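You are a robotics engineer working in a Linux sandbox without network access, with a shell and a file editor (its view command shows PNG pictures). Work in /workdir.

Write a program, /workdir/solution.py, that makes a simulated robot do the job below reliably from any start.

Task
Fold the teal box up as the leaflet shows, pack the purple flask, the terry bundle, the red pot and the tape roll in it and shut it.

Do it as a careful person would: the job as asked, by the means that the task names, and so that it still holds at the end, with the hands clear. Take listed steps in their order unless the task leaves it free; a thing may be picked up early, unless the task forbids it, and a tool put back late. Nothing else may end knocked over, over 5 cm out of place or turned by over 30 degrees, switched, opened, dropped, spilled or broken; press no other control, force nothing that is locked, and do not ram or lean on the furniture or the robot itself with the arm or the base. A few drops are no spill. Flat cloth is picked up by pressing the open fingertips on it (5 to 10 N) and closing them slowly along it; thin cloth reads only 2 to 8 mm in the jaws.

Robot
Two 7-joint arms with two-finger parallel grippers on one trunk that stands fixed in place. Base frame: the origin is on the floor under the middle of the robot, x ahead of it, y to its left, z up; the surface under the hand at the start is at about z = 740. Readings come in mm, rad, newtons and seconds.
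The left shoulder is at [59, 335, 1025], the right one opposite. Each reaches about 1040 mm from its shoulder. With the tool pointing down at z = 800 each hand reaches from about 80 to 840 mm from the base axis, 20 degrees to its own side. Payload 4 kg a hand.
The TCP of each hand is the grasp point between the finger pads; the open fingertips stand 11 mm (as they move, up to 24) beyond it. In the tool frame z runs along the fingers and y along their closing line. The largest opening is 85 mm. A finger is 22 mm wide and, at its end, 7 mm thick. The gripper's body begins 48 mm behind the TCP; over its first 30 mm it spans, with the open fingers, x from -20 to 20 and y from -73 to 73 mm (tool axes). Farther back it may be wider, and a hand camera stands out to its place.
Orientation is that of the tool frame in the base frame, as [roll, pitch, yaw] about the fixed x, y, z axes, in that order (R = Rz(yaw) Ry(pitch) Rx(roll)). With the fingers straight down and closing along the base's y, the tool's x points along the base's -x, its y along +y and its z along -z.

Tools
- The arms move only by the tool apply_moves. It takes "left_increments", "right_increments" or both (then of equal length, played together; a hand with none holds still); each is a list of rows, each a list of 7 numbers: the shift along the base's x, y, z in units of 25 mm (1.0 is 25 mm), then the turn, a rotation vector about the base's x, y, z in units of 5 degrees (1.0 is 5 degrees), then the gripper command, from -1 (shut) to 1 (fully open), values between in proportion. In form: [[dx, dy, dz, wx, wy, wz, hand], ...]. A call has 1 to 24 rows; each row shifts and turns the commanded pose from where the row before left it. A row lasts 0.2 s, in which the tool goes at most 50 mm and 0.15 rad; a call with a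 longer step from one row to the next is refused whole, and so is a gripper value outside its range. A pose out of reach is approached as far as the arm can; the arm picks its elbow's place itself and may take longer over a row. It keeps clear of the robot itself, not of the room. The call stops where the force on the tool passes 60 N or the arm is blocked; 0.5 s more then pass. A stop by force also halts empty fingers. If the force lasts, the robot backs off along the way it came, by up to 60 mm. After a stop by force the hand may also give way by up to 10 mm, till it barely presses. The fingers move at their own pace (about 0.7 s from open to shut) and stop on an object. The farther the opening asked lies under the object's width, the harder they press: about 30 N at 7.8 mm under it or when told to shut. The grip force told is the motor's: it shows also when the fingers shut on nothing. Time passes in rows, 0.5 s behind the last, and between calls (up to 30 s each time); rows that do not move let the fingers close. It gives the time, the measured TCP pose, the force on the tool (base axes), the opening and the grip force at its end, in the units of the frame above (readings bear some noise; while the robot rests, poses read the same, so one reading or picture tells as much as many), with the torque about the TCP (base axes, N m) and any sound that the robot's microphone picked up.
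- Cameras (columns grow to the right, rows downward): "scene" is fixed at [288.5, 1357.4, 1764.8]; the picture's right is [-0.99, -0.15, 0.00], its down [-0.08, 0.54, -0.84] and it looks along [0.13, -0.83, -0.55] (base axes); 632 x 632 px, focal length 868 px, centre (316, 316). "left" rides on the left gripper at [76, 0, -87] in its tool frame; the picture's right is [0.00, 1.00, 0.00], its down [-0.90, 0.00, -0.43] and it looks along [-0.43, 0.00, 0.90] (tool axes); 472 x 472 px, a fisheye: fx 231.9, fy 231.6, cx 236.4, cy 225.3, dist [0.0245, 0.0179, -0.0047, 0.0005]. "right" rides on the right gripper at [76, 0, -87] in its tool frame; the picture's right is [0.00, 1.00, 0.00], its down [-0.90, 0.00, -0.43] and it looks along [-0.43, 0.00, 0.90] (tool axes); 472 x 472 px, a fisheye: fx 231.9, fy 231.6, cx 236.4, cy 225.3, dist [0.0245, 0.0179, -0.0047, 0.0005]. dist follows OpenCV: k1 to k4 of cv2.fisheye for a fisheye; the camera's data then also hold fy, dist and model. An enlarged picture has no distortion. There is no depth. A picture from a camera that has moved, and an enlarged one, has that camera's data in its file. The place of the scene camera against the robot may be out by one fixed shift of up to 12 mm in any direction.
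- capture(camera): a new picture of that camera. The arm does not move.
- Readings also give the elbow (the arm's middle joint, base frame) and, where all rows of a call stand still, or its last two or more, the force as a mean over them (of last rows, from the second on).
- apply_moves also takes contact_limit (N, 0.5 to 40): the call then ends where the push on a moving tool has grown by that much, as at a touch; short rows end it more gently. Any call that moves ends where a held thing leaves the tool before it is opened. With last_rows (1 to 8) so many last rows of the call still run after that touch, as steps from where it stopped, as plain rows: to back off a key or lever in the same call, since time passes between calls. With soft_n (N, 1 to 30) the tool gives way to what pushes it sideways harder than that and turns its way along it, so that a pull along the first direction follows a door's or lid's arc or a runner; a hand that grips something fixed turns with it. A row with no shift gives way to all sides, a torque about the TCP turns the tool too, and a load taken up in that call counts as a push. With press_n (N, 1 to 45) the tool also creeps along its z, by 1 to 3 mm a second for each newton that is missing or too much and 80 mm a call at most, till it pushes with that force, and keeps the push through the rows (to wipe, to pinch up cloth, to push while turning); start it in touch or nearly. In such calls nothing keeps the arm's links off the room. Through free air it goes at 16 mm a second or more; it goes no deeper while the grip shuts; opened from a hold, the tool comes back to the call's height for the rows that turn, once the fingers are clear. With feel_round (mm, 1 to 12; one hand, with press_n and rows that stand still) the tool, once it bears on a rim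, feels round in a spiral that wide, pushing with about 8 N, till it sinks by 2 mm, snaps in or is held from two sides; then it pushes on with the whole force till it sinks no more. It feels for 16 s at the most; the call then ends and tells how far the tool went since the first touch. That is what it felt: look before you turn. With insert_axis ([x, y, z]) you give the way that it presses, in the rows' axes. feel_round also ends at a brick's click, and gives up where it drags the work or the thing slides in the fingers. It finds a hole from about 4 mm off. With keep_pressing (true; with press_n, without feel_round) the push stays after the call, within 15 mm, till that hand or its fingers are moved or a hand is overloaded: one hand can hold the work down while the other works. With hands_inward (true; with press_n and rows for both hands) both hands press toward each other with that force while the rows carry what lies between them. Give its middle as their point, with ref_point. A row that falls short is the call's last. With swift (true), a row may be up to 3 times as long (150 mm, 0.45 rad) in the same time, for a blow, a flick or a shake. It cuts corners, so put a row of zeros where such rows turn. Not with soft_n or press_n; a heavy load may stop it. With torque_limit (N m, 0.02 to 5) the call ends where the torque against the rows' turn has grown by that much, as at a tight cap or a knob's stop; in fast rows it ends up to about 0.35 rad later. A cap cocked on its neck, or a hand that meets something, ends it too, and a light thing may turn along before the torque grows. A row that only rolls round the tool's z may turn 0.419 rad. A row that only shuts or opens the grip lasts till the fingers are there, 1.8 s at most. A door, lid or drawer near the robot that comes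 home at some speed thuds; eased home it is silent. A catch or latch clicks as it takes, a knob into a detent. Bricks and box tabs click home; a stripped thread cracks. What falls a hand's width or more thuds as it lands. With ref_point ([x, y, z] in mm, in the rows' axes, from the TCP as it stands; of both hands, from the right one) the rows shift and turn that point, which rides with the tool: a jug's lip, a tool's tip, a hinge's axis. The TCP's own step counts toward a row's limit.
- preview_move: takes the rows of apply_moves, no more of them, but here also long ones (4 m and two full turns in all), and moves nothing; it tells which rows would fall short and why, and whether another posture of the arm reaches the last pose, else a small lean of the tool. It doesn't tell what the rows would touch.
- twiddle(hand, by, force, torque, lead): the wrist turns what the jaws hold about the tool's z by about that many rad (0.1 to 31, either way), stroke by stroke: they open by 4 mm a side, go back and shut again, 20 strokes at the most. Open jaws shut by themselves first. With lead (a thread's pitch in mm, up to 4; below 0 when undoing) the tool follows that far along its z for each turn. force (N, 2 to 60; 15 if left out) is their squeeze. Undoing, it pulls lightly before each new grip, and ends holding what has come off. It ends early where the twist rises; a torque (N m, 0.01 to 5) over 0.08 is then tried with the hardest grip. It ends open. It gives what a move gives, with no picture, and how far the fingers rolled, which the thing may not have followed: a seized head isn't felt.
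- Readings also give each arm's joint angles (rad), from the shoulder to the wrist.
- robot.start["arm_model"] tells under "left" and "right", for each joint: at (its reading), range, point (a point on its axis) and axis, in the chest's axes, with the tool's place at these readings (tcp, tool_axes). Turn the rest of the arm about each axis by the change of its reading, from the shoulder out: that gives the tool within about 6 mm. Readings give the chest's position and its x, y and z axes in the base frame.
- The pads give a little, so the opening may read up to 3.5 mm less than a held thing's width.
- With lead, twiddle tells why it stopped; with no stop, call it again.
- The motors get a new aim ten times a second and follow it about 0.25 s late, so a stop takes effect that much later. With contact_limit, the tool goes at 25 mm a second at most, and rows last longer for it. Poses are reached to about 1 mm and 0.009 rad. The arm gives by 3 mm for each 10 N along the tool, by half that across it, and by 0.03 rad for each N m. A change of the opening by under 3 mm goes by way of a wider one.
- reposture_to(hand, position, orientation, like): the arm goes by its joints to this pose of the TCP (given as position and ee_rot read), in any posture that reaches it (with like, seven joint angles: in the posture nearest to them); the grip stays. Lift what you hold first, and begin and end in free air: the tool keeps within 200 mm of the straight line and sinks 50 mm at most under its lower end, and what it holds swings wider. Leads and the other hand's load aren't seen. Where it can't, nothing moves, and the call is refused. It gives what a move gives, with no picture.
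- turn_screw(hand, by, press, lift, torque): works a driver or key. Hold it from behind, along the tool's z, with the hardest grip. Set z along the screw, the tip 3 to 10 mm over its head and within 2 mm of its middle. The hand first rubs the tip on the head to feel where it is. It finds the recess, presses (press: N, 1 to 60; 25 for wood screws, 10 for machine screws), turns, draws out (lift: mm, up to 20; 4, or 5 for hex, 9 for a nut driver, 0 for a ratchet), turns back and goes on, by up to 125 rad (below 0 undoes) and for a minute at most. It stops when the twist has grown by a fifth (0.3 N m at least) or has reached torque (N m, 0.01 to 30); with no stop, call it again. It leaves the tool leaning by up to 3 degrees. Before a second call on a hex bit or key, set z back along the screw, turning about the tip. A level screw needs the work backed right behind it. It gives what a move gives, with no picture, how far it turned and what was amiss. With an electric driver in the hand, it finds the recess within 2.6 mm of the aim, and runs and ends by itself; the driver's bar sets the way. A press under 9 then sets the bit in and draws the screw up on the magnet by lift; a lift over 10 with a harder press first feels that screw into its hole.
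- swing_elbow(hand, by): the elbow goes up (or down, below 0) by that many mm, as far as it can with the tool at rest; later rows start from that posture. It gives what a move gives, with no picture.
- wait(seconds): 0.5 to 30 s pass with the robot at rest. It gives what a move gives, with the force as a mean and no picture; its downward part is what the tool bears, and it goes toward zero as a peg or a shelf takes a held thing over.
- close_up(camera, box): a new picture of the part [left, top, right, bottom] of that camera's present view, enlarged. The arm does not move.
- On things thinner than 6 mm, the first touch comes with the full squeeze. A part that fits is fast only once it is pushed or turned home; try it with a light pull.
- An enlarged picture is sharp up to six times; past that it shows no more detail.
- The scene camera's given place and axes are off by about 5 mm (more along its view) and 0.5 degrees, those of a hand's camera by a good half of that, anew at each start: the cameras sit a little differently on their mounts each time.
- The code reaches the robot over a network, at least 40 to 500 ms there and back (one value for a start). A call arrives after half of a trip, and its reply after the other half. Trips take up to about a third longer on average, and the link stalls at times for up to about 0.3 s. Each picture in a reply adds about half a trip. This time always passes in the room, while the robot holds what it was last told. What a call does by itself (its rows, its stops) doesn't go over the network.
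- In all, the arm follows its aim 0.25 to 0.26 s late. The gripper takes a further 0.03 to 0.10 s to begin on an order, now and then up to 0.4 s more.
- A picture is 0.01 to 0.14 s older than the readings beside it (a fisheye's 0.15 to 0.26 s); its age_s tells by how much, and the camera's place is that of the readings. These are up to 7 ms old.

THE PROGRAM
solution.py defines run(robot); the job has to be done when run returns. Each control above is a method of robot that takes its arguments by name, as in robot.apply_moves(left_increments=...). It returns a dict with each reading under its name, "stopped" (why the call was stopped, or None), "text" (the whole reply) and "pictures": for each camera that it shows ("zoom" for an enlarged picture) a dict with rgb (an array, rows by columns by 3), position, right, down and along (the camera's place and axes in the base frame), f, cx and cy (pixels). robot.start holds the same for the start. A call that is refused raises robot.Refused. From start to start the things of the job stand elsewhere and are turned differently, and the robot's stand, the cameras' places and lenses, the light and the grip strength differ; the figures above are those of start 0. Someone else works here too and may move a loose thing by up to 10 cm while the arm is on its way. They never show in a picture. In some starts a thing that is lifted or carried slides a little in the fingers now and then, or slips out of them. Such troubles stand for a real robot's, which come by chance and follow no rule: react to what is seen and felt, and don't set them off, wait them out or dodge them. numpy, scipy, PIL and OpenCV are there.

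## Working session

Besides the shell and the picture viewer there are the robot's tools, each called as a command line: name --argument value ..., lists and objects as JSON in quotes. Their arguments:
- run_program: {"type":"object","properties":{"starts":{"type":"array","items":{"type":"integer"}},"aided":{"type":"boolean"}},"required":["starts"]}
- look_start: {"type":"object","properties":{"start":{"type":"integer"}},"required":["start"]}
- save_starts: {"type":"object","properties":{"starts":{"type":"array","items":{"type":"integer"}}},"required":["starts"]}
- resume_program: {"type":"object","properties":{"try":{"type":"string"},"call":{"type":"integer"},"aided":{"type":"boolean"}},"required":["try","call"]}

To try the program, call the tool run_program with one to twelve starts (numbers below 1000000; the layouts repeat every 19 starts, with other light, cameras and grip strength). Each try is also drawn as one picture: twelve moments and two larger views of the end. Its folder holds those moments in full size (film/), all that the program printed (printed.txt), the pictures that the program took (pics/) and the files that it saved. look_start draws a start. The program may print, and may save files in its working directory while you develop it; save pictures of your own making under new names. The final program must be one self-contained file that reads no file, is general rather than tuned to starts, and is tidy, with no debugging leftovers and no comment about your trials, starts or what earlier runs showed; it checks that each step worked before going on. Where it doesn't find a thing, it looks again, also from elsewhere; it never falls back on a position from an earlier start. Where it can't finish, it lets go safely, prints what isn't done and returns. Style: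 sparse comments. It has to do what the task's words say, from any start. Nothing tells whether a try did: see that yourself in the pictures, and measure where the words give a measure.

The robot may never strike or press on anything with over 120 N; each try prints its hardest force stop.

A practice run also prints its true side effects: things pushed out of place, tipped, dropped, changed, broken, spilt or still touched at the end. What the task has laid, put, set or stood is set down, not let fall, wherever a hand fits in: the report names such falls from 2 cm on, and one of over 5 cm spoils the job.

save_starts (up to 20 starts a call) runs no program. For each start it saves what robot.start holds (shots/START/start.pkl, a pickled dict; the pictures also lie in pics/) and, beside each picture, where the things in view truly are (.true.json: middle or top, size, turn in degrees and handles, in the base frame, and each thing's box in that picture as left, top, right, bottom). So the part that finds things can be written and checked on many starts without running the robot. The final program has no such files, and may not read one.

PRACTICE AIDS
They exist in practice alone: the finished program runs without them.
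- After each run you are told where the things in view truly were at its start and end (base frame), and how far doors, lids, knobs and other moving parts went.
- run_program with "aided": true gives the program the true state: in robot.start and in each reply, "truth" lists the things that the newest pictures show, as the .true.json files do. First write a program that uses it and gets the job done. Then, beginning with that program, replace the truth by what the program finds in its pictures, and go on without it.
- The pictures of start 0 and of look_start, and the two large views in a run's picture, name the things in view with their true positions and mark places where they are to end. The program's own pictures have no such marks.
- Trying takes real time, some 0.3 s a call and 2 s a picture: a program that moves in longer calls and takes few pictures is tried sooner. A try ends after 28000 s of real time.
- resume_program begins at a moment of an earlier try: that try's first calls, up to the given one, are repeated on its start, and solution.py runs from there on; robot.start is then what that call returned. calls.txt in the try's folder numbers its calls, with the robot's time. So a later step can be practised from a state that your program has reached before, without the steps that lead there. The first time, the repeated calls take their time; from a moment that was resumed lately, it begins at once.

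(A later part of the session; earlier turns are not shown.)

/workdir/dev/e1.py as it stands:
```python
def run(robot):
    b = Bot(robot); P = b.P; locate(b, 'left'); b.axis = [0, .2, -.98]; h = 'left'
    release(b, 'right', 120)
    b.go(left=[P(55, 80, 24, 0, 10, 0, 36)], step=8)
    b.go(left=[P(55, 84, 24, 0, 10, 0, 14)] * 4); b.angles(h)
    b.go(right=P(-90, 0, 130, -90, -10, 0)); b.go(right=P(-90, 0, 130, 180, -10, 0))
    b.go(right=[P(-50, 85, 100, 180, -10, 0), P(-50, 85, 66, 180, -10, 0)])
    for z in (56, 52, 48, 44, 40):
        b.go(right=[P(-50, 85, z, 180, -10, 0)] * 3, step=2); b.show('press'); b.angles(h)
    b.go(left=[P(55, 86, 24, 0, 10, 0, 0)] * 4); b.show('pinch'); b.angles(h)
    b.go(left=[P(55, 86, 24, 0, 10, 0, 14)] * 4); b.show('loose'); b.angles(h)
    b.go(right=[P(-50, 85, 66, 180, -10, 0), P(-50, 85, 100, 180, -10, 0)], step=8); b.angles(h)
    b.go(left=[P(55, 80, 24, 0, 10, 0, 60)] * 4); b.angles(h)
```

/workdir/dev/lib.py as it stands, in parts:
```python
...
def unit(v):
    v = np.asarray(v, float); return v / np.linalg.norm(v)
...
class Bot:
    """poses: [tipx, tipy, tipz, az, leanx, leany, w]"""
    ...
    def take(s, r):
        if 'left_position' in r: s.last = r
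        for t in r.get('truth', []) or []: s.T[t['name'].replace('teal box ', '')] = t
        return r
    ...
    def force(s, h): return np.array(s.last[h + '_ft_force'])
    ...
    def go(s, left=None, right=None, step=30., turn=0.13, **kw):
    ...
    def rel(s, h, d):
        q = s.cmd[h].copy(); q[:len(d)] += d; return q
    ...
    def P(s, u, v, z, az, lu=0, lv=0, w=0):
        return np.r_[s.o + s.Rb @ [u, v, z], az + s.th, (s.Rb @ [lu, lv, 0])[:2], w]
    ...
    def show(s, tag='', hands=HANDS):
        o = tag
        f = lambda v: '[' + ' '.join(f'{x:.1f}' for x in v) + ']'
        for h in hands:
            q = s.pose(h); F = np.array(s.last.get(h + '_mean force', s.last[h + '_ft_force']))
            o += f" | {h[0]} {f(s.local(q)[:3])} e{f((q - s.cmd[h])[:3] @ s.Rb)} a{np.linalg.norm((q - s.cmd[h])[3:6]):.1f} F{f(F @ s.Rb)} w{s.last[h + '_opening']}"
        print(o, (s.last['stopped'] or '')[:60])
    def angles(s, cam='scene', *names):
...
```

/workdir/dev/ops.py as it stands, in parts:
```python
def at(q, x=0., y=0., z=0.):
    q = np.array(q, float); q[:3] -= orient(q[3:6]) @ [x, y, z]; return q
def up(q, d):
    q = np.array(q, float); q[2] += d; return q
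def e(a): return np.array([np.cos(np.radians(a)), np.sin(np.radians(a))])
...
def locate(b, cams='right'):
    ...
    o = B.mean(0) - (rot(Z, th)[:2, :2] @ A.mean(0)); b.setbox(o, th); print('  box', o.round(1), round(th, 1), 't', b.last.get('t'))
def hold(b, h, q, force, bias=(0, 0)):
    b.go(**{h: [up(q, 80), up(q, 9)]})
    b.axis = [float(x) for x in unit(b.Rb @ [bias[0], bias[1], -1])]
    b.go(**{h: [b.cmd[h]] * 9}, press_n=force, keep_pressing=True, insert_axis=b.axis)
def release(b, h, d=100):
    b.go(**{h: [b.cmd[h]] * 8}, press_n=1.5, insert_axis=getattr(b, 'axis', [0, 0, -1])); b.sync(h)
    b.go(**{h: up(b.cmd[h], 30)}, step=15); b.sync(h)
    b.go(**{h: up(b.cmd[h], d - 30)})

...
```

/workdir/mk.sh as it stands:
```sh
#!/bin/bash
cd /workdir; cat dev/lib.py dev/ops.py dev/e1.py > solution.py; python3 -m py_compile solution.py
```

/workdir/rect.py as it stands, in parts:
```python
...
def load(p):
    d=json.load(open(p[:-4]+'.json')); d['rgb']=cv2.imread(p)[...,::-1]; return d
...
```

```bash
cd /workdir; python3 - <<'E'
s=open('dev/e1.py').read()
s=s.replace("    release(b, 'right', 120)\n","").replace("0, 10, 0, 14)] * 4); b.angles(h)\n","0, 10, 0, 14)] * 4); b.angles(h)\n    release(b, 'right', 120)\n",1)
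open('dev/e1.py','w').write(s)
E
./mk.sh
```

```text
(no output)
```

resume_program --try "020_start2" --call 111 --aided true

```text
start 2: the program ran to its end; ended at 275 s after 29 calls; force stops 0; side effects: none; picture: runs/023_start2/film.png
truly, at the start (base frame, mm): teal box middle [505.0, -83.0, 741.0], turned -179.0 degrees; purple flask middle [478.0, 158.0, 753.0], turned -169.0 degrees; teal box inside top [505.0, -85.0, 743.0], turned -179.0 degrees; terry bundle middle [628.0, 272.0, 754.0], turned 25.0 degrees; red pot middle [348.0, 116.0, 752.0], turned -64.0 degrees; tape roll middle [466.0, 253.0, 749.0], turned 114.0 degrees; teal box inner wall middle [500.0, 89.0, 741.0], turned to -0.0 degrees (shut 90.0, open 0.0); teal box right side middle [395.0, -86.0, 741.0], turned to 0.0 degrees (shut 90.0, open 0.0); teal box right back ear middle [398.0, -200.0, 741.0], turned to 0.0 degrees (shut 90.0, open 0.0); teal box back wall middle [508.0, -198.0, 741.0], turned to -0.0 degrees (shut 90.0, open 0.0); teal box wall top middle [501.0, 61.0, 741.0], turned to -0.0 degrees (shut 90.0, open 0.0); teal box front wall middle [502.0, 32.0, 741.0], turned to -0.0 degrees (shut 90.0, open 0.0); teal box right front ear middle [392.0, 29.0, 741.0], turned to -0.0 degrees (shut 90.0, open 0.0); teal box left side middle [614.0, -80.0, 741.0], turned to 0.0 degrees (shut 90.0, open 0.0); teal box right lid wing middle [411.0, -313.0, 741.0], turned to 0.0 degrees (shut 90.0, open 0.0); teal box left front ear middle [611.0, 35.0, 741.0], turned to -0.0 degrees (shut 90.0, open 0.0)
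truly, at the end (base frame, mm): teal box middle [510.0, -85.0, 742.0], turned -179.0 degrees; purple flask middle [478.0, 158.0, 753.0], turned -169.0 degrees; teal box inside top [510.0, -86.0, 743.0], turned -179.0 degrees; terry bundle middle [628.0, 272.0, 754.0], turned 25.0 degrees; red pot middle [360.0, 86.0, 752.0], turned -66.0 degrees; tape roll middle [466.0, 253.0, 749.0], turned 114.0 degrees; teal box left front ear middle [563.0, 3.0, 768.0], turned to 89.6 degrees (shut 90.0, open 0.0); teal box wall top middle [508.0, 1.0, 793.0], turned to 80.9 degrees (shut 90.0, open 0.0); teal box inner wall middle [508.0, -2.0, 768.0], turned to 98.2 degrees (shut 90.0, open 0.0); teal box front wall middle [508.0, 5.0, 767.0], turned to 89.5 degrees (shut 90.0, open 0.0); teal box left side middle [594.0, -83.0, 767.0], turned to 88.8 degrees (shut 90.0, open 0.0); teal box right side middle [425.0, -86.0, 767.0], turned to 88.8 degrees (shut 90.0, open 0.0); teal box left back ear middle [568.0, -169.0, 768.0], turned to 90.2 degrees (shut 90.0, open 0.0); teal box right back ear middle [456.0, -171.0, 768.0], turned to 90.0 degrees (shut 90.0, open 0.0); teal box back wall middle [512.0, -199.0, 742.0], turned to -0.1 degrees (shut 90.0, open 0.0); leaflet middle [811.0, -148.0, 873.0], turned -108.0 degrees
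truly, parts that move: teal box inner wall turns from 90 (shut) to 0 (open) degrees: -0 at the start, -0 to 120.9 on the way, 98.2 at the end; teal box right side turns from 90 (shut) to 0 (open) degrees: 0 at the start, 0 to 88.8 on the way, 88.8 at the end; teal box right back ear turns from 90 (shut) to 0 (open) degrees: 0 at the start, 0 to 90.1 on the way, 90 at the end; teal box back wall turns from 90 (shut) to 0 (open) degrees: -0 at the start, -2.1 to 0.3 on the way, -0.1 at the end; teal box wall top turns from 90 (shut) to 0 (open) degrees: -0 at the start, -0 to 80.9 on the way, 80.9 at the end; teal box front wall turns from 90 (shut) to 0 (open) degrees: -0 at the start, -0 to 90.4 on the way, 89.5 at the end; teal box right front ear turns from 90 (shut) to 0 (open) degrees: -0 at the start, -0 to -0 on the way, -0 at the end; teal box left side turns from 90 (shut) to 0 (open) degrees: 0 at the start, 0 to 88.8 on the way, 88.8 at the end
  box [509.7 -83.5] 1.4 t 236.3
     front_wall=90 inner_wall=121 Lback_ear=90 Lfront_ear=90 Lside=88 Rback_ear=90 Rside=88 wall_top=50 | box [0. 1. 1.] 0 0
press | l [55.5 83.0 24.0] e[0.5 -1.0 -0.0] a0.3 F[0.9 -0.4 -0.2] w13.2 | r [-50.1 85.5 58.7] e[-0.1 0.5 2.7] a0.4 F[-1.0 -0.4 5.1] w0.0 
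      | box [ 0. -1.  2.] 1 0
press | l [55.6 83.0 23.8] e[0.6 -1.0 -0.2] a0.4 F[1.5 0.5 0.0] w13.2 | r [-50.0 85.9 58.0] e[-0.0 0.9 6.0] a0.1 F[-0.7 -0.5 10.3] w0.0 
     wall_top=52 | box [ 0. -1.  2.] 1 0
press | l [55.5 83.1 23.8] e[0.5 -0.9 -0.2] a0.4 F[1.5 0.6 -0.2] w13.1 | r [-49.9 86.4 57.5] e[0.1 1.4 9.5] a0.1 F[-1.7 -1.7 17.1] w0.0 
     inner_wall=117 wall_top=55 | box [ 0. -1.  2.] 1 0
press | l [55.4 83.3 24.0] e[0.4 -0.7 -0.0] a0.4 F[1.0 1.4 -0.1] w13.1 | r [-49.9 86.9 57.1] e[0.1 1.9 13.1] a0.1 F[-2.9 -2.6 22.2] w0.0 
     inner_wall=113 wall_top=60 | box [ 0. -1.  2.] 0 1
press | l [55.3 83.5 24.1] e[0.3 -0.5 0.1] a0.4 F[1.5 2.2 0.1] w13.1 | r [-49.7 86.6 56.3] e[0.3 1.6 16.3] a0.2 F[-4.6 -3.9 27.7] w0.0 
     inner_wall=103 wall_top=71 | box [ 0. -1.  2.] 0 1
pinch | l [55.3 85.0 24.7] e[0.3 -1.0 0.7] a0.4 F[2.0 0.0 0.1] w9.5 | r [-49.5 86.5 56.1] e[0.5 1.5 16.1] a0.2 F[-4.7 -4.5 28.4] w0.0 
     inner_wall=107 wall_top=74 | box [ 0. -1.  3.] 0 1
  !! ['heard: click, click']
loose | l [55.0 86.0 24.4] e[0.0 -0.0 0.4] a0.1 F[-0.1 -0.1 0.0] w14.6 | r [-49.2 87.7 55.3] e[0.8 2.7 15.3] a0.2 F[-3.8 -2.0 26.8] w0.0 
     back_wall=-2 inner_wall=98 wall_top=81 | box [ 0. -0.  5.] 0 2
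     back_wall=-0 | box [ 0. -1.  2.] 0 0
      | box [ 0. -1.  2.] 0 0
```

```bash
cd /workdir; tail -2 runs/023_start2/calls.txt; cat >> dev/ops.py <<'E'

SHOULDER = {'left': np.array([59., 335, 1025]), 'right': np.array([59., -335, 1025])}
def loaded(h, q, push):
    """command that keeps the tip at q while it pushes with `push`"""
    q = np.array(q, float); r = unit((q[:3] - SHOULDER[h]) * [1, 1, 0])
    q[:3] += (.68 * np.eye(3) + .27 * (np.outer(r, Z) + np.outer(Z, r))) @ push; return q
def fold_flat(b, hinge, n, L, az, final, dwell, N=17., top=32):
    h = 'right'; hinge = np.array(hinge, float); n = np.array(n, float); nb = b.Rb @ np.r_[n, 0]
    F = lambda s, z, fi=0., fz=0.: loaded(h, b.P(*(hinge + n * (s + 11)), z, az), -nb * fi + Z * fz)
    b.go(right=[F(L + 6, 70), F(L + 6, 4)])
    b.go(right=[F(L + 6, 0, 0, -3), F(L, 0, 1, -3)] + [F(L, 0, N + 2, -4)] * 3, step=3); b.show('in')
    def arc(a):
        c, s = e(a); T = min(a / 15, 1) * 220 / L
        return F(L * c + 1.5 * s, 1.5 + L * s - 1.5 * c, N * c + T * s, T * c - N * s)
    b.go(right=[arc(a) for a in np.arange(0, top + 1, 4)] + [arc(top)] * 2, step=3); b.show('arc', [h]); b.angles(h)
    if np.linalg.norm(b.force(h)) < 4: print('SLIP'); return
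    b.go(right=[F(L * .9, L * .45), F(L + 6, L * .4), F(L + 6, 1.5)], step=8); b.angles(h)
    def push(a):
        c, s = e(a); T = 220 / L
        if a <= 90: return F(L * c + 1.5 * s, max(1.5 + L * s - 9, 1), np.interp(a, [10, 35, 70], [13, 9, 5]), 0)
        r = L - 9; return F(r * c + 1.5 * s, 1.5 + r * s - 1.5 * c, T * s, T * c)
    b.go(right=[F(L, 1), push(10)], step=5)
    b.go(right=[push(a) for a in np.arange(15, final + 1, 5)] + [push(final)] * 2); b.show('push', [h]); b.angles(h)
    if dwell: b.robot.wait(seconds=dwell)
    b.go(right=[push(a) for a in np.arange(final, 94, -10)] + [F(26, L - 9), F(26, 110)]); b.angles(h)
E
cat > dev/e1.py <<'E'
def run(robot):
    b = Bot(robot); P = b.P; locate(b, 'left')
    b.go(left=P(55, 86, 130, 0, 0, 10, 30), right=P(-140, -100, 150, 180))
    b.go(left=P(40, -100, 130, 0, 8, 25, 0), right=P(-150, -250, 130, 180)); locate(b)
    hold(b, 'left', P(40, -240, 3, 0, 8, 25), 42, (-.25, 0)); locate(b)
    fold_flat(b, (-79.5, -240), (-1, 0), 42.5, 180, 165, 2)
    release(b, 'left'); 
    b.go(left=P(0, -100, 130, 0, 0, 25), right=P(-100, -340, 130, 180))
    b.go(left=P(-40, -100, 130, -180, -8, 25), right=P(150, -340, 130, 0)); locate(b)
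    hold(b, 'left', P(-40, -240, 3, -180, -8, 25), 42, (.25, 0)); locate(b)
    fold_flat(b, (79.5, -240), (1, 0), 42.5, 0, 165, 2)
    release(b, 'left')
    b.go(left=P(0, -200, 130, -180, 0, 25), right=P(0, -380, 130, -90)); locate(b)
    hold(b, 'left', P(0, -190, 3, -180, 0, 25), 42, (0, -.25)); locate(b)
    fold_flat(b, (0, -308), (0, -1), 43, -90, 125, 0)
    release(b, 'left')
E
./mk.sh
```

```text
139 275.2 s apply_moves
140 275.3 s capture
```

resume_program --try "023_start2" --call 140 --aided true

```text
start 2: the program ran to its end; ended at 377 s after 57 calls; force stops 0; side effects: none; picture: runs/024_start2/film.png
truly, at the start (base frame, mm): teal box middle [505.0, -83.0, 741.0], turned -179.0 degrees; purple flask middle [478.0, 158.0, 753.0], turned -169.0 degrees; teal box inside top [505.0, -85.0, 743.0], turned -179.0 degrees; terry bundle middle [628.0, 272.0, 754.0], turned 25.0 degrees; red pot middle [348.0, 116.0, 752.0], turned -64.0 degrees; tape roll middle [466.0, 253.0, 749.0], turned 114.0 degrees; teal box inner wall middle [500.0, 89.0, 741.0], turned to -0.0 degrees (shut 90.0, open 0.0); teal box right side middle [395.0, -86.0, 741.0], turned to 0.0 degrees (shut 90.0, open 0.0); teal box right back ear middle [398.0, -200.0, 741.0], turned to 0.0 degrees (shut 90.0, open 0.0); teal box back wall middle [508.0, -198.0, 741.0], turned to -0.0 degrees (shut 90.0, open 0.0); teal box wall top middle [501.0, 61.0, 741.0], turned to -0.0 degrees (shut 90.0, open 0.0); teal box front wall middle [502.0, 32.0, 741.0], turned to -0.0 degrees (shut 90.0, open 0.0); teal box right front ear middle [392.0, 29.0, 741.0], turned to -0.0 degrees (shut 90.0, open 0.0); teal box left side middle [614.0, -80.0, 741.0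], turned to 0.0 degrees (shut 90.0, open 0.0); teal box right lid wing middle [411.0, -313.0, 741.0], turned to 0.0 degrees (shut 90.0, open 0.0); teal box left front ear middle [611.0, 35.0, 741.0], turned to -0.0 degrees (shut 90.0, open 0.0)
truly, at the end (base frame, mm): teal box middle [518.0, -88.0, 742.0], turned -177.0 degrees; purple flask middle [478.0, 158.0, 753.0], turned -169.0 degrees; teal box inside top [518.0, -90.0, 743.0], turned -177.0 degrees; terry bundle middle [628.0, 272.0, 754.0], turned 25.0 degrees; red pot middle [360.0, 86.0, 752.0], turned -66.0 degrees; tape roll middle [466.0, 253.0, 749.0], turned 114.0 degrees; teal box lid flap middle [535.0, -404.0, 761.0], turned to 68.4 degrees (shut 90.0, open 0.0); teal box lid middle [530.0, -312.0, 741.0], turned to 0.0 degrees (shut 90.0, open 0.0); teal box left lid wing middle [607.0, -311.0, 761.0], turned to 95.6 degrees (shut 90.0, open 0.0); teal box back wall middle [524.0, -203.0, 742.0], turned to -0.0 degrees (shut 90.0, open 0.0); teal box right back ear middle [466.0, -177.0, 768.0], turned to 90.0 degrees (shut 90.0, open 0.0); teal box left back ear middle [578.0, -171.0, 768.0], turned to 90.1 degrees (shut 90.0, open 0.0); teal box right lid wing middle [431.0, -321.0, 742.0], turned to 0.6 degrees (shut 90.0, open 0.0); teal box right side middle [433.0, -93.0, 767.0], turned to 88.7 degrees (shut 90.0, open 0.0); teal box left side middle [602.0, -84.0, 767.0], turned to 88.7 degrees (shut 90.0, open 0.0); teal box wall top middle [513.0, -2.0, 793.0], turned to 80.3 degrees (shut 90.0, open 0.0)
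truly, parts that move: teal box inner wall turns from 90 (shut) to 0 (open) degrees: -0 at the start, -0 to 120.9 on the way, 98.7 at the end; teal box right side turns from 90 (shut) to 0 (open) degrees: 0 at the start, 0 to 88.7 on the way, 88.7 at the end; teal box right back ear turns from 90 (shut) to 0 (open) degrees: 0 at the start, 0 to 90.1 on the way, 90 at the end; teal box back wall turns from 90 (shut) to 0 (open) degrees: -0 at the start, -1.9 to 0.3 on the way, -0 at the end; teal box wall top turns from 90 (shut) to 0 (open) degrees: -0 at the start, -0 to 80.5 on the way, 80.3 at the end; teal box front wall turns from 90 (shut) to 0 (open) degrees: -0 at the start, -0 to 90.4 on the way, 89.5 at the end; teal box right front ear turns from 90 (shut) to 0 (open) degrees: -0 at the start, -0 to -0 on the way, -0 at the end; teal box left side turns from 90 (shut) to 0 (open) degrees: 0 at the start, 0 to 88.7 on the way, 88.7 at the end
  box [509.8 -84.8] 1.0 t 276.0
  box [509.9 -84.8] 0.9 t 280.7
  !! ['left hand out of reach, approached as far as the arm can: row 5 (row 5: joint 4 at its end (1 is at the shoulder); short by 17.0 mm and 0.0 rad)']
  box [509.9 -84.8] 0.9 t 285.4
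in | l [22.4 -223.4 21.2] e[-17.0 -0.5 -66.1] a0.1 F[0.1 -0.3 0.3] w0.0 | r [-122.0 -240.1 1.9] e[-0.8 -0.1 -0.5] a0.4 F[-0.1 -0.2 0.4] w0.0 
arc | r [-118.4 -240.3 24.4] e[-1.4 -0.3 0.1] a0.3 F[-0.0 0.2 -0.2] w0.0 
     inner_wall=99 Lback_ear=90 Lside=89 Rback_ear=90 Rside=89 wall_top=80 | box [3. 1. 1.] 2 0
SLIP
  box [513.1 -84.1] 2.9 t 306.7
  box [520.  -91.1] 3.3 t 311.4
in | l [-37.6 -240.1 4.0] e[10.4 -7.8 -8.0] a2.2 F[-11.0 11.6 40.5] w0.0 | r [133.4 -238.1 0.3] e[14.4 1.8 8.2] a2.4 F[21.0 0.2 0.9] w0.0 
arc | r [126.5 -238.5 23.7] e[12.0 1.5 8.7] a2.2 F[17.9 -0.5 5.0] w0.0 
     Llid_wing=34 | box [0. 0. 2.] 0 0
     Llid_wing=13 | box [0. 0. 2.] 0 0
push | r [57.4 -238.4 10.0] e[1.1 1.6 2.1] a0.4 F[2.7 0.1 3.1] w0.0 
     Llid_wing=167 | box [0. 0. 2.] 0 0
     Llid_wing=96 | box [0. 0. 2.] 0 0
  box [516.9 -84.7] 2.9 t 346.8
  box [521.1 -94.3] 3.1 t 350.9
in | l [0.7 -194.7 2.6] e[5.1 -14.6 -9.4] a1.6 F[-5.9 14.2 38.6] w0.0 | r [-2.6 -362.2 -0.1] e[-1.5 -13.4 4.1] a1.5 F[-1.0 -15.3 4.4] w0.0 
arc | r [-2.2 -356.0 22.5] e[-1.0 -11.7 4.0] a1.5 F[-0.8 -15.2 4.7] w0.0 
     lid_flap=32 | box [-0. -1.  2.] 0 0
     lid_flap=11 | box [-0. -1.  2.] 0 0
push | r [-1.1 -299.2 29.3] e[-0.3 -1.5 1.3] a0.4 F[0.7 -2.6 0.6] w0.0 
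     lid_flap=128 | box [ 1. -1.  2.] 0 0
     lid_flap=68 | box [ 1. -1.  2.] 0 0
```

```bash
cd /workdir; tail -1 runs/024_start2/calls.txt; python3 - <<'E'
s=open('dev/ops.py').read()
a=s.index('def hold'); b=s.index('def release')
s=s[:a]+'''def hold(b, h, q, force, bias=(0, 0)):
    b.go(**{h: [up(q, 80), up(q, 7)]})
    b.axis = [float(x) for x in unit(loaded(h, q, b.Rb @ [bias[0], bias[1], -1])[:3] - q[:3])]
    b.go(**{h: [b.cmd[h]] * 9}, press_n=force, keep_pressing=True, insert_axis=b.axis)
'''+s[b:]
s+='''
def lidpt(a1, a2, s=168., a3=0., r=0.):
    return (np.array([89, 1.5]) + 51 * e(a1) + s * e(a1 + a2) + r * e(a1 + a2 + a3)) * [-1, 1]
def grip_front(b):
    b.go(left=[b.P(0, 95, 110, 0, 0, 20, 36), b.P(0, 86, 30, 0, 0, 10, 36)])
    b.go(left=[b.P(0, 86, 30, 0, 0, 0, 20)] + [b.P(0, 86, 30, 0, 0, 0, 0)] * 3); b.show('grip', ['left'])
def raise_lid(b, f0=65):
    h = 'right'
    F = lambda a1, a2, a3, r, w: b.P(0, *lidpt(a1, a2, 168, a3, r), 180, 0, a1 + a2 + a3 - 90, w)
    b.go(right=[F(0, 0, f0, 110, 36), F(0, 0, f0, 20, 36)]); b.go(right=[F(0, 0, f0, 20, 0)] * 3); b.show('flap', [h])
    b.go(right=[F(a, 0, np.interp(a, [0, 35, 90], [f0, f0, 20]), 20, 0) for a in range(5, 91, 5)] + [F(90, 0, 20, 20, 0)] * 2); b.show('up'); b.angles(h)
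    b.robot.wait(seconds=4)
    b.go(right=[F(a, 0, np.interp(a, [55, 90], [50, 20]), 20, 0) for a in range(85, 54, -5)]); b.show('back', [h])
    b.go(right=[F(55, 0, 50, 20, 40)] * 3 + [F(55, 0, 50, 90, 40)]); b.angles('right left')
def shut(b):
    h = 'right'
    def F(a1, a2, s, lam, w, fn=0.):
        p = lidpt(a1, a2, s) - 1.5 * e(a1 + a2 + 90) * [-1, 1]; n = e(a1 + a2 + 90) * [-1, 1]
        return loaded(h, at(b.P(0, *p, 180, 0, -lam, w), 0, w / 2 + 5), b.Rb @ np.r_[0, n * fn])
    b.go(right=[b.P(0, -350, 240, 180, 0, -45), F(30, 0, 150, 55, 0)])
    b.go(right=[F(a, np.interp(a, [50, 90], [0, 10]), 150, np.interp(a, [30, 90], [55, 40]), 0) for a in range(35, 91, 5)]); b.show('upright'); b.angles('right left')
    b.go(right=[F(90, a, np.interp(a, [10, 40], [150, 70]), 45, np.interp(a, [10, 40], [0, 78]), 2) for a in range(15, 46, 5)] + [F(90, 45, 70, 48, 78, 3)] * 2); b.show('45'); b.angles('right left')
    b.go(left=[b.P(0, 86, 30, 0, 0, 0, 24)] * 2 + [b.P(0, 90, 66, 0, 0, 15, 24), b.P(0, 150, 80, 0, 0, 15, 0), b.P(0, 150, 72, 90, 0, 10, 0)]); b.angles('right left')
    b.go(right=[F(90, a, 70, np.interp(a, [45, 72], [48, 33]), 78, 3) for a in (50, 55, 60, 65, 70, 72, 72)]); b.show('72'); b.angles('right left')
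    L = lambda v, z, l=0: b.P(0, v + 11, z, 90, 0, l)
    b.go(left=[L(115, 64), L(90, 60), L(75, 59), L(75, 59)], step=6); b.show('tuck'); b.angles('right left')
    b.go(right=[F(90, a, 70, 31, 78, 7) for a in (75, 78, 81, 81, 81)], left=[L(76, 58), L(78, 58), L(80, 58)]); b.show('81'); b.angles('right left')
    b.go(left=[L(100, 62), L(100, 110), L(40, 110, 10), L(40, 85, 10)]); b.angles('right left')
    b.go(left=[L(45, 48, 10)] * 3, right=F(90, 89, 70, 29, 78, 3), step=4); b.show('press'); b.angles('right left')
    b.go(right=[b.rel(h, [0, -10, 15]), b.rel(h, [0, -50, 100])]); b.angles('right left')
    b.go(left=[L(45, 70, 10), L(100, 150, 10)], step=8); b.angles('right left'); b.robot.wait(seconds=20); b.angles('right left scene')
'''
open('dev/ops.py','w').write(s)
E
cat > dev/e1.py <<'E'
def run(robot):
    b = Bot(robot); P = b.P; locate(b, 'left right')
    b.go(left=P(30, -100, 130, -180, -5, 30), right=P(-100, -360, 130, -90))
    b.go(left=P(30, -100, 130, 0, -5, 30), right=P(-150, -300, 130, 180)); locate(b)
    hold(b, 'left', P(25, -235, 3, 0, -5, 33), 42, (-.25, 0)); locate(b)
    fold_flat(b, (-79.5, -235), (-1, 0), 42.5, 180, 160, 2)
    release(b, 'left'); b.go(left=P(0, 95, 140, 0, 0, 20, 36)); locate(b, 'left right')
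    grip_front(b); raise_lid(b); locate(b, 'left right'); shut(b)
E
./mk.sh
```

```text
197 377.4 s apply_moves
```

resume_program --try "024_start2" --call 197 --aided true

```text
start 2: the program ran to its end; ended at 491 s after 68 calls; force stops 0; side effects: kit box flap is still touched; picture: runs/025_start2/film.png
truly, at the start (base frame, mm): teal box middle [505.0, -83.0, 741.0], turned -179.0 degrees; purple flask middle [478.0, 158.0, 753.0], turned -169.0 degrees; teal box inside top [505.0, -85.0, 743.0], turned -179.0 degrees; terry bundle middle [628.0, 272.0, 754.0], turned 25.0 degrees; red pot middle [348.0, 116.0, 752.0], turned -64.0 degrees; tape roll middle [466.0, 253.0, 749.0], turned 114.0 degrees; teal box inner wall middle [500.0, 89.0, 741.0], turned to -0.0 degrees (shut 90.0, open 0.0); teal box right side middle [395.0, -86.0, 741.0], turned to 0.0 degrees (shut 90.0, open 0.0); teal box right back ear middle [398.0, -200.0, 741.0], turned to 0.0 degrees (shut 90.0, open 0.0); teal box back wall middle [508.0, -198.0, 741.0], turned to -0.0 degrees (shut 90.0, open 0.0); teal box wall top middle [501.0, 61.0, 741.0], turned to -0.0 degrees (shut 90.0, open 0.0); teal box front wall middle [502.0, 32.0, 741.0], turned to -0.0 degrees (shut 90.0, open 0.0); teal box right front ear middle [392.0, 29.0, 741.0], turned to -0.0 degrees (shut 90.0, open 0.0); teal box left side middle [614.0, -80.0, 741.0], turned to 0.0 degrees (shut 90.0, open 0.0); teal box right lid wing middle [411.0, -313.0, 741.0], turned to 0.0 degrees (shut 90.0, open 0.0); teal box left front ear middle [611.0, 35.0, 741.0], turned to -0.0 degrees (shut 90.0, open 0.0)
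truly, at the end (base frame, mm): teal box middle [511.0, 48.0, 741.0], turned -176.0 degrees; purple flask middle [478.0, 158.0, 753.0], turned -169.0 degrees; teal box inside top [512.0, 46.0, 743.0], turned -176.0 degrees; terry bundle middle [628.0, 272.0, 754.0], turned 25.0 degrees; red pot middle [360.0, 86.0, 752.0], turned -66.0 degrees; tape roll middle [466.0, 253.0, 749.0], turned 114.0 degrees; teal box lid flap middle [526.0, -157.0, 943.0], turned to 43.6 degrees (shut 90.0, open 0.0); teal box lid middle [524.0, -120.0, 850.0], turned to 14.6 degrees (shut 90.0, open 0.0); teal box left lid wing middle [600.0, -99.0, 863.0], turned to 94.1 degrees (shut 90.0, open 0.0); teal box right lid wing middle [424.0, -128.0, 853.0], turned to 0.1 degrees (shut 90.0, open 0.0); teal box wall top middle [505.0, 134.0, 793.0], turned to 75.9 degrees (shut 90.0, open 0.0); teal box left back ear middle [573.0, -34.0, 768.0], turned to 89.7 degrees (shut 90.0, open 0.0); teal box left side middle [596.0, 54.0, 767.0], turned to 88.7 degrees (shut 90.0, open 0.0); teal box right back ear middle [462.0, -42.0, 768.0], turned to 89.6 degrees (shut 90.0, open 0.0); teal box right side middle [427.0, 42.0, 767.0], turned to 88.7 degrees (shut 90.0, open 0.0); teal box back wall middle [519.0, -59.0, 760.0], turned to 44.8 degrees (shut 90.0, open 0.0)
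truly, parts that move: teal box inner wall turns from 90 (shut) to 0 (open) degrees: -0 at the start, -0 to 103 on the way, 103 at the end; teal box right side turns from 90 (shut) to 0 (open) degrees: 0 at the start, 0 to 88.8 on the way, 88.7 at the end; teal box right back ear turns from 90 (shut) to 0 (open) degrees: 0 at the start, 0 to 90.1 on the way, 89.6 at the end; teal box back wall turns from 90 (shut) to 0 (open) degrees: -0 at the start, -0.2 to 90.5 on the way, 44.8 at the end; teal box wall top turns from 90 (shut) to 0 (open) degrees: -0 at the start, -0 to 80.5 on the way, 75.9 at the end; teal box front wall turns from 90 (shut) to 0 (open) degrees: -0 at the start, -0 to 89.7 on the way, 89.6 at the end; teal box right front ear turns from 90 (shut) to 0 (open) degrees: -0 at the start, -0 to 89.6 on the way, 89.6 at the end; teal box left side turns from 90 (shut) to 0 (open) degrees: 0 at the start, 0 to 88.8 on the way, 88.7 at the end
  box [517.  -87.7] 3.0 t 377.0
  box [517.  -87.7] 3.0 t 388.4
  box [516.2 -87.1] 3.0 t 393.8
in | l [24.7 -233.0 5.9] e[0.8 -0.0 -0.0] a0.1 F[1.0 -0.3 3.1] w0.0 | r [-120.7 -237.0 3.1] e[0.5 -2.0 0.7] a0.3 F[0.3 0.0 0.2] w0.0 
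arc | r [-116.7 -236.7 25.1] e[0.2 -1.7 0.8] a0.3 F[0.2 0.2 0.5] w0.0 
     inner_wall=99 Lback_ear=90 Llid_wing=94 Lside=89 lid_flap=68 Rback_ear=90 Rside=89 | box [7. 1. 1.] 1 0
SLIP
  box [522.9 -87.1] 3.9 t 409.8
grip | l [0.3 86.3 30.6] e[0.3 0.3 0.6] a0.2 F[-0.2 -0.1 0.3] w9.6 
flap | r [-0.5 -318.2 21.2] e[-0.5 -1.8 1.5] a0.4 F[-0.2 2.7 2.4] w2.8 
up | l [0.8 86.1 30.4] e[0.8 0.1 0.4] a0.4 F[0.1 0.6 0.3] w9.6 | r [-0.0 -85.7 240.5] e[-0.0 -3.6 1.2] a0.5 F[0.3 -0.5 1.2] w2.8 
     front_wall=90 inner_wall=101 lid=11 lid_flap=19 Rfront_ear=90 wall_top=79 | box [ 1. -0.  2.] 0 0
back | r [0.6 -211.8 200.6] e[0.6 -2.3 0.4] a0.2 F[-0.3 0.5 -0.4] w2.8 
     back_wall=31 Lfront_ear=90 lid_flap=50 | box [ 1. -0.  2.] 0 0
  box [523.6 -86.9] 4.1 t 433.4
upright | l [0.2 86.0 30.4] e[0.6 0.0 0.4] a0.2 F[-0.8 0.6 0.0] w9.6 | r [-0.5 -70.4 198.0] e[-0.5 -2.2 0.7] a0.6 F[1.0 -0.3 -0.6] w0.2 
     lid=8 | box [ 0. -0.  2.] 0 0
45 | l [1.0 87.3 30.5] e[1.3 1.3 0.5] a1.7 F[-0.9 5.6 0.2] w9.9 | r [2.0 -75.5 78.8] e[2.5 -6.8 9.7] a1.4 F[-1.1 -10.5 16.4] w80.3 
     back_wall=90 inner_wall=103 lid=33 wall_top=77 | box [1. 2. 1.] 0 0
     back_wall=56 lid=17 | box [ -1. 100.   1.] 0 0
72 | l [0.2 150.0 71.3] e[0.2 0.0 -0.7] a0.1 F[0.4 0.9 0.8] w0.0 | r [-0.2 -61.2 50.9] e[0.5 -1.8 1.2] a0.4 F[0.3 -1.0 -0.6] w78.3 
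      | box [ -2. 122.   1.] 1 0
tuck | l [1.0 86.2 58.3] e[1.0 0.2 -0.7] a0.3 F[-0.6 0.4 -0.5] w0.0 | r [-0.4 -61.3 50.9] e[0.4 -1.9 1.2] a0.4 F[-0.4 -0.2 0.9] w78.3 
     back_wall=54 | box [ -2. 124.   1.] 0 0
81 | l [0.9 91.4 57.5] e[0.9 0.4 -0.5] a0.3 F[0.2 0.1 0.1] w0.0 | r [-1.8 -60.1 38.8] e[-0.1 -2.5 1.1] a0.3 F[0.0 0.2 -0.0] w78.3 
     back_wall=52 | box [ -2. 128.   1.] 0 0
      | box [ -2. 129.   1.] 0 0
press | l [0.7 55.8 48.0] e[0.7 -0.2 -0.0] a0.3 F[0.1 -0.1 -0.1] w0.0 | r [-1.0 -60.3 32.5] e[-0.2 -2.6 0.7] a0.5 F[-0.3 -0.0 0.1] w78.3 
     back_wall=49 | box [ -2. 134.   1.] 0 0
     back_wall=45 lid=15 lid_flap=43 | box [ -3. 135.   1.] 0 0
      | box [ -3. 135.   1.] 0 0
      | box [ -3. 135.   1.] 0 0
```

```bash
cd /workdir; python3 - <<'E'
import pickle,numpy as np
L=pickle.load(open('runs/025_start2/log.pkl','rb'))
for l in L[:8]:
    if l['kw']:
        print(l['kw']); print(l['r']['text'][:1500])
E
```

```text
{'press_n': 42, 'keep_pressing': True, 'insert_axis': [-0.4066298639691296, 0.2526765763253236, -0.877955979252354]}
t: 393.8
left_position: [548.7, -304.4, 765.3]
left_ee_rot: [2.506, -0.112, 0.096]
left_ft_force: [-1.0, 0.0, 2.8]
left_mean force: [5.25, -2.78, 16.4]
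left_torque: [-0.03, 0.07, -0.04]
left_opening: 0.0
left_grasp_force: 28.9
left_joint angles: [0.712, 1.154, -0.192, 1.065, -0.415, 0.41, -0.463]
left_elbow: [357.8, 82.4, 1196.0]
right_position: [383.9, -396.8, 895.3]
right_ee_rot: [-3.14, -0.003, -3.086]
right_ft_force: [0.0, 0.0, -0.2]
right_mean force: [0.05, -0.19, 0.14]
right_torque: [0.01, 0.02, -0.02]
right_opening: 0.0
right_grasp_force: 31.3
right_joint angles: [-0.878, 0.408, -0.876, 2.079, 0.424, 0.843, 2.948]
right_elbow: [160.6, -456.9, 1410.9]
left joints allow a turn about the tool's z of: [4.538, -2.967]
chest position: [-0.0, -0.1, 1024.8]
chest axes: [[1.0, 0.0, 0.0], [0.0, 1.0, 0.0], [0.0, 0.0, 1.0]]
stops so far: 1
stopped in row 9 (left hand): the arm was blocked (hand on something outside); the commanded pose is now the measured one
```

```bash
cd /workdir; cat > dev/e1.py <<'E'
def run(robot):
    b = Bot(robot); P = b.P; locate(b, 'left right'); h = 'left'
    b.go(left=P(30, -100, 130, -180, -5, 30), right=P(-100, -360, 130, -90))
    b.go(left=P(30, -100, 130, 0, -5, 30), right=P(-150, -300, 130, 180))
    for lean in ((-5, 33), (-18, 22)):
        q = P(25, -235, 3, 0, *lean)
        b.go(left=[up(q, 60), up(q, 3)])
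        for f in (10, 20, 30, 40, 48):
            b.go(left=[loaded(h, q, -Z * f)] * 3, step=3); b.show(f'pos{f}', [h])
        b.go(left=[q, up(q, 20)], step=5); b.angles('right')
        for k in (0, .5):
            b.axis = [float(x) for x in unit(-Z * .68 + k * (loaded(h, q, -Z)[:3] - q[:3]) * [1, 1, 0])]
            b.go(left=up(q, 3)); b.go(left=[b.cmd[h]] * 9, press_n=42, keep_pressing=True, insert_axis=b.axis); b.show(f'press{k}', [h])
            b.take(robot.wait(seconds=2)); b.show(f'press{k}', [h]); release(b, h, 40); b.angles('right')
E
./mk.sh
```

```text
(no output)
```

resume_program --try "024_start2" --call 197 --aided true

```text
start 2: the program ran to its end; ended at 455 s after 50 calls; force stops 0; side effects: none; picture: runs/026_start2/film.png
truly, at the start (base frame, mm): teal box middle [505.0, -83.0, 741.0], turned -179.0 degrees; purple flask middle [478.0, 158.0, 753.0], turned -169.0 degrees; teal box inside top [505.0, -85.0, 743.0], turned -179.0 degrees; terry bundle middle [628.0, 272.0, 754.0], turned 25.0 degrees; red pot middle [348.0, 116.0, 752.0], turned -64.0 degrees; tape roll middle [466.0, 253.0, 749.0], turned 114.0 degrees; teal box inner wall middle [500.0, 89.0, 741.0], turned to -0.0 degrees (shut 90.0, open 0.0); teal box right side middle [395.0, -86.0, 741.0], turned to 0.0 degrees (shut 90.0, open 0.0); teal box right back ear middle [398.0, -200.0, 741.0], turned to 0.0 degrees (shut 90.0, open 0.0); teal box back wall middle [508.0, -198.0, 741.0], turned to -0.0 degrees (shut 90.0, open 0.0); teal box wall top middle [501.0, 61.0, 741.0], turned to -0.0 degrees (shut 90.0, open 0.0); teal box front wall middle [502.0, 32.0, 741.0], turned to -0.0 degrees (shut 90.0, open 0.0); teal box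 right front ear middle [392.0, 29.0, 741.0], turned to -0.0 degrees (shut 90.0, open 0.0); teal box left side middle [614.0, -80.0, 741.0], turned to 0.0 degrees (shut 90.0, open 0.0); teal box right lid wing middle [411.0, -313.0, 741.0], turned to 0.0 degrees (shut 90.0, open 0.0); teal box left front ear middle [611.0, 35.0, 741.0], turned to -0.0 degrees (shut 90.0, open 0.0)
truly, at the end (base frame, mm): teal box middle [528.0, -104.0, 742.0], turned -177.0 degrees; purple flask middle [478.0, 158.0, 753.0], turned -169.0 degrees; teal box inside top [528.0, -106.0, 743.0], turned -177.0 degrees; terry bundle middle [628.0, 272.0, 754.0], turned 25.0 degrees; red pot middle [360.0, 86.0, 752.0], turned -66.0 degrees; tape roll middle [466.0, 253.0, 749.0], turned 114.0 degrees; teal box lid middle [540.0, -328.0, 741.0], turned to 0.0 degrees (shut 90.0, open 0.0); teal box left lid wing middle [618.0, -327.0, 761.0], turned to 94.2 degrees (shut 90.0, open 0.0); teal box back wall middle [534.0, -219.0, 741.0], turned to -0.0 degrees (shut 90.0, open 0.0); teal box lid flap middle [544.0, -420.0, 761.0], turned to 68.4 degrees (shut 90.0, open 0.0); teal box right lid wing middle [440.0, -337.0, 742.0], turned to 0.6 degrees (shut 90.0, open 0.0); teal box left back ear middle [588.0, -187.0, 768.0], turned to 90.0 degrees (shut 90.0, open 0.0); teal box right back ear middle [476.0, -193.0, 768.0], turned to 89.9 degrees (shut 90.0, open 0.0); teal box left side middle [612.0, -100.0, 767.0], turned to 88.7 degrees (shut 90.0, open 0.0); teal box right side middle [443.0, -109.0, 767.0], turned to 88.7 degrees (shut 90.0, open 0.0); teal box inner wall middle [523.0, -22.0, 768.0], turned to 98.8 degrees (shut 90.0, open 0.0)
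truly, parts that move: teal box inner wall turns from 90 (shut) to 0 (open) degrees: -0 at the start, -0 to 98.8 on the way, 98.8 at the end; teal box right side turns from 90 (shut) to 0 (open) degrees: 0 at the start, 0 to 88.7 on the way, 88.7 at the end; teal box right back ear turns from 90 (shut) to 0 (open) degrees: 0 at the start, 0 to 89.9 on the way, 89.9 at the end; teal box back wall turns from 90 (shut) to 0 (open) degrees: -0 at the start, -0.1 to -0 on the way, -0 at the end; teal box wall top turns from 90 (shut) to 0 (open) degrees: -0 at the start, -0 to 80.3 on the way, 80.3 at the end; teal box front wall turns from 90 (shut) to 0 (open) degrees: -0 at the start, -0 to -0 on the way, -0 at the end; teal box right front ear turns from 90 (shut) to 0 (open) degrees: -0 at the start, -0 to -0 on the way, -0 at the end; teal box left side turns from 90 (shut) to 0 (open) degrees: 0 at the start, 0 to 88.7 on the way, 88.7 at the end
  box [517.  -87.7] 3.0 t 377.0
pos10 | l [26.1 -234.7 4.8] e[2.6 -1.9 8.6] a0.4 F[0.4 0.5 6.6] w0.0 
pos20 | l [26.1 -234.7 4.1] e[4.1 -4.2 14.7] a0.9 F[-0.3 0.5 13.1] w0.0 
pos30 | l [26.1 -234.7 4.1] e[5.6 -6.4 21.5] a1.4 F[-0.3 0.4 18.6] w0.0 
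pos40 | l [26.0 -234.7 4.1] e[7.1 -8.6 28.3] a1.8 F[-1.4 0.9 25.0] w0.0 
pos48 | l [26.0 -234.3 5.6] e[0.0 0.0 0.0] a0.0 F[0.3 -1.0 28.8] w0.0 stopped in row 4 (left hand): the arm was blocked (hand on s
     inner_wall=99 Lback_ear=90 Llid_wing=94 Lside=89 lid_flap=68 Rback_ear=90 Rside=89 | box [-0. -0.  1.] 0 0
press0 | l [29.6 -241.6 5.2] e[0.0 0.0 0.0] a0.0 F[-6.4 9.3 26.9] w0.0 stopped in row 9 (left hand): the arm was blocked (hand on s
press0 | l [29.7 -241.7 5.4] e[0.1 -0.1 0.2] a0.3 F[-0.2 0.4 3.8] w0.0 
      | box [ 5. -7.  2.] 0 0
press0.5 | l [27.1 -235.8 5.6] e[0.0 0.0 0.0] a0.0 F[-5.2 7.1 26.0] w0.0 stopped in row 9 (left hand): the arm was blocked (hand on s
press0.5 | l [27.2 -235.9 5.6] e[0.1 -0.1 0.0] a0.2 F[-0.5 1.1 3.2] w0.0 
      | box [ 5. -8.  2.] 0 0
pos10 | l [25.3 -234.6 6.3] e[1.9 -1.8 10.1] a0.6 F[-0.8 2.9 10.2] w0.0 
pos20 | l [25.4 -234.6 6.1] e[3.4 -4.1 16.7] a1.1 F[-0.7 3.1 16.1] w0.0 
pos30 | l [25.4 -234.5 6.1] e[4.9 -6.2 23.5] a1.6 F[-0.6 2.7 21.3] w0.0 
pos40 | l [25.0 -234.6 5.9] e[6.0 -8.5 30.1] a2.1 F[-0.7 3.6 27.4] w0.0 
pos48 | l [24.7 -234.5 7.2] e[0.0 0.0 0.0] a0.0 F[-1.0 3.7 31.7] w0.0 stopped in row 4 (left hand): the arm was blocked (hand on s
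      | box [ 6. -9.  2.] 0 0
press0 | l [30.0 -242.9 6.8] e[0.0 0.0 0.0] a0.0 F[-5.6 9.7 27.7] w0.0 stopped in row 9 (left hand): the arm was blocked (hand on s
press0 | l [30.1 -243.3 7.0] e[0.2 -0.3 0.1] a0.2 F[0.0 1.1 3.4] w0.0 
      | box [  9. -16.   2.] 0 0
press0.5 | l [25.4 -236.6 7.1] e[0.0 0.0 0.0] a0.0 F[-4.6 9.2 27.5] w0.0 stopped in row 9 (left hand): the arm was blocked; the comma
press0.5 | l [25.4 -236.7 7.0] e[0.0 -0.1 -0.1] a0.1 F[-0.2 1.5 4.0] w0.0 
      | box [ 10. -17.   2.] 0 0
```

```bash
cd /workdir; python3 - <<'E'
import pickle,numpy as np,glob
from scipy.spatial.transform import Rotation as Rot
from scipy.optimize import nnls
S=pickle.load(open('shots/2/start.pkl','rb')); M=S['arm_model']
print(S.keys()); print({k:(v if not isinstance(v,list) or len(v)<4 else v[:2]) for k,v in M['left'].items()} if isinstance(M['left'],dict) else M['left'])
print([(j['range'],j['point']) for j in M['left']['joints']] if 'joints' in M['left'] else '')
E
```

```text
dict_keys(['stopped', 'text', 't', 'left_position', 'left_ee_rot', 'left_ft_force', 'left_torque', 'left_opening', 'left_grasp_force', 'left_joint angles', 'left_elbow', 'right_position', 'right_ee_rot', 'right_ft_force', 'right_torque', 'right_opening', 'right_grasp_force', 'right_joint angles', 'right_elbow', 'chest position', 'chest axes', 'pictures', 'arm_model'])
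{'at': [-0.54524, 0.64699], 'range': [[-3.05433, 3.05433], [-2.19911, 2.19911]], 'point': [[60.0, 330.0, -128.4], [57.2, 334.6, 0.0]], 'axis': [[0.0, 0.0, -1.0], [-0.5187, 0.855, 0.0]], 'slides': [False, False], 'tcp': [507.3, 273.2, -36.8], 'tool_axes': [[-1.0, -0.0012, -0.0014], [-0.0012, 1.0, -0.0006], [0.0014, -0.0006, -1.0]]}
```

```bash
cd /workdir; cat > kin.py <<'E'
import pickle,numpy as np,glob
from scipy.spatial.transform import Rotation as Rot
from scipy.optimize import nnls
S=pickle.load(open('shots/2/start.pkl','rb')); M=S['arm_model']
def fk(h,q):
    m=M[h]; R=np.eye(3); t=np.array(S['chest position'],float); A=[];Pn=[]
    for a,p,q0,qi in zip(m['axis'],m['point'],m['at'],q):
        a=np.array(a); p=np.array(p); A.append(R@a); Pn.append(R@p+t)
        Ri=Rot.from_rotvec(a*(qi-q0)).as_matrix(); t=t+R@(p-Ri@p); R=R@Ri
    return np.array(A),np.array(Pn),R@np.array(m['tcp'])+t
if __name__=='__main__':
    print(M['left']['range'],M['left']['point'])
    X=[];Y=[];tag=[]
    for f in sorted(glob.glob('runs/*/log.pkl')):
        for l in pickle.load(open(f,'rb')):
            r=l['r']
            if l['kw'] or r['stopped']: continue
            for h in l['cmd']:
                if h+'_mean force' not in r: continue
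                F=np.array(r[h+'_ft_force']); 
                if np.linalg.norm(F)<6: continue
                A,Pn,tcp=fk(h,r[h+'_joint angles']); tip=l['pose'][h][:3]
                tau=np.cross(A,tcp-Pn)@F/1000+A@np.array(r[h+'_torque'])
                J=np.cross(A,tip-Pn)
                X.append((J*tau[:,None]).T); Y.append(l['pose'][h][:3]-l['cmd'][h][:3]); tag.append((f[5:8],h,F))
    c,res=nnls(np.vstack(X),np.hstack(Y)); print(c,1/np.maximum(c,1e-9),res/np.sqrt(len(Y)*3))
    for x,y,t in zip(X,Y,tag): print(t[0],t[1],t[2],y.round(1),(x@c).round(1))
E
python3 kin.py
```

```text
[[-3.05433, 3.05433], [-2.19911, 2.19911], [-3.05433, 3.05433], [0.03491, 2.53073], [-3.05433, 3.05433], [-2.04204, 2.04204], [-3.05433, 3.05433]] [[60.0, 330.0, -128.4], [57.2, 334.6, 0.0], [162.3, 405.8, 167.9], [268.2, 467.0, 339.2], [425.7, 337.3, 296.3], [507.0, 273.6, 272.7], [507.1, 273.3, 105.2]]
[7.62616217e-04 1.70921739e-03 1.32350518e-03 0.00000000e+00
 3.27115396e-03 3.76289359e-03 5.07462014e+00] [1.31127555e+03 5.85063085e+02 7.55569390e+02 1.00000000e+09
 3.05702517e+02 2.65752931e+02 1.97059085e-01] 1.904944430549873
018 left [-0.6 11.4  6.8] [0.4 6.8 1.8] [2.5 6.6 1.5]
020 left [-2.1  4.6 16.6] [ 1.6 -0.5 10.1] [2.7 0.2 7.8]
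020 left [ 0.   2.8 10.8] [1.7 0.2 4.4] [2.7 0.4 5.3]
021 left [-8.   6.5 29.2] [ 0.6  0.4 16.8] [ 1.3 -0.  12.7]
021 left [-7.8  5.6 28.1] [ 0.8  0.5 17.2] [ 1.1 -1.1 12.1]
023 right [ 0.3 -0.6 10.5] [-0.1  0.9  6. ] [1.9 0.8 4.5]
023 right [-2.9 -1.5 17.2] [0.  1.4 9.5] [1.6 1.8 6.7]
023 right [-2.9 -1.9 22.1] [ 0.   1.9 13.1] [2.4 2.2 8.7]
023 right [-4.7 -3.7 27.7] [ 0.3  1.6 16.3] [ 2.8  2.  10.6]
024 right [21.4  1.1  0.5] [14.3  2.6  8.2] [11.9  1.   6.9]
024 right [17.8  0.5  5.8] [11.9  2.1  8.7] [11.   0.5  8.6]
024 right [  0.6 -15.1   4. ] [ -0.8 -13.5   4.1] [  1.4 -11.8   2.7]
024 right [  0.2 -14.7   4.4] [ -0.4 -11.8   4. ] [  1.  -11.5   2.6]
026 left [ 0.2 -0.4  7.1] [ 2.7 -1.8  8.6] [ 2.2 -3.1  8.6]
026 left [-1.2  1.3 13.6] [ 4.3 -3.9 14.7] [ 3.4 -5.2 15.3]
026 left [-0.3 -1.2 17.7] [ 5.9 -6.1 21.5] [ 4.5 -7.5 21.1]
026 left [-1.2  1.3 24.9] [ 7.5 -8.2 28.3] [ 6.4 -9.9 28.6]
026 left [0.  2.7 9.9] [ 1.9 -1.7 10.1] [ 4.2 -2.6 10.8]
026 left [-1.1  2.8 16.1] [ 3.6 -3.9 16.7] [ 5.6 -5.4 18.1]
026 left [-0.5  3.3 22.2] [ 5.2 -6.  23.5] [ 8.5 -7.5 25.5]
026 left [-0.6  3.6 27.4] [ 6.5 -8.2 30.1] [10.2 -9.9 31.9]
```

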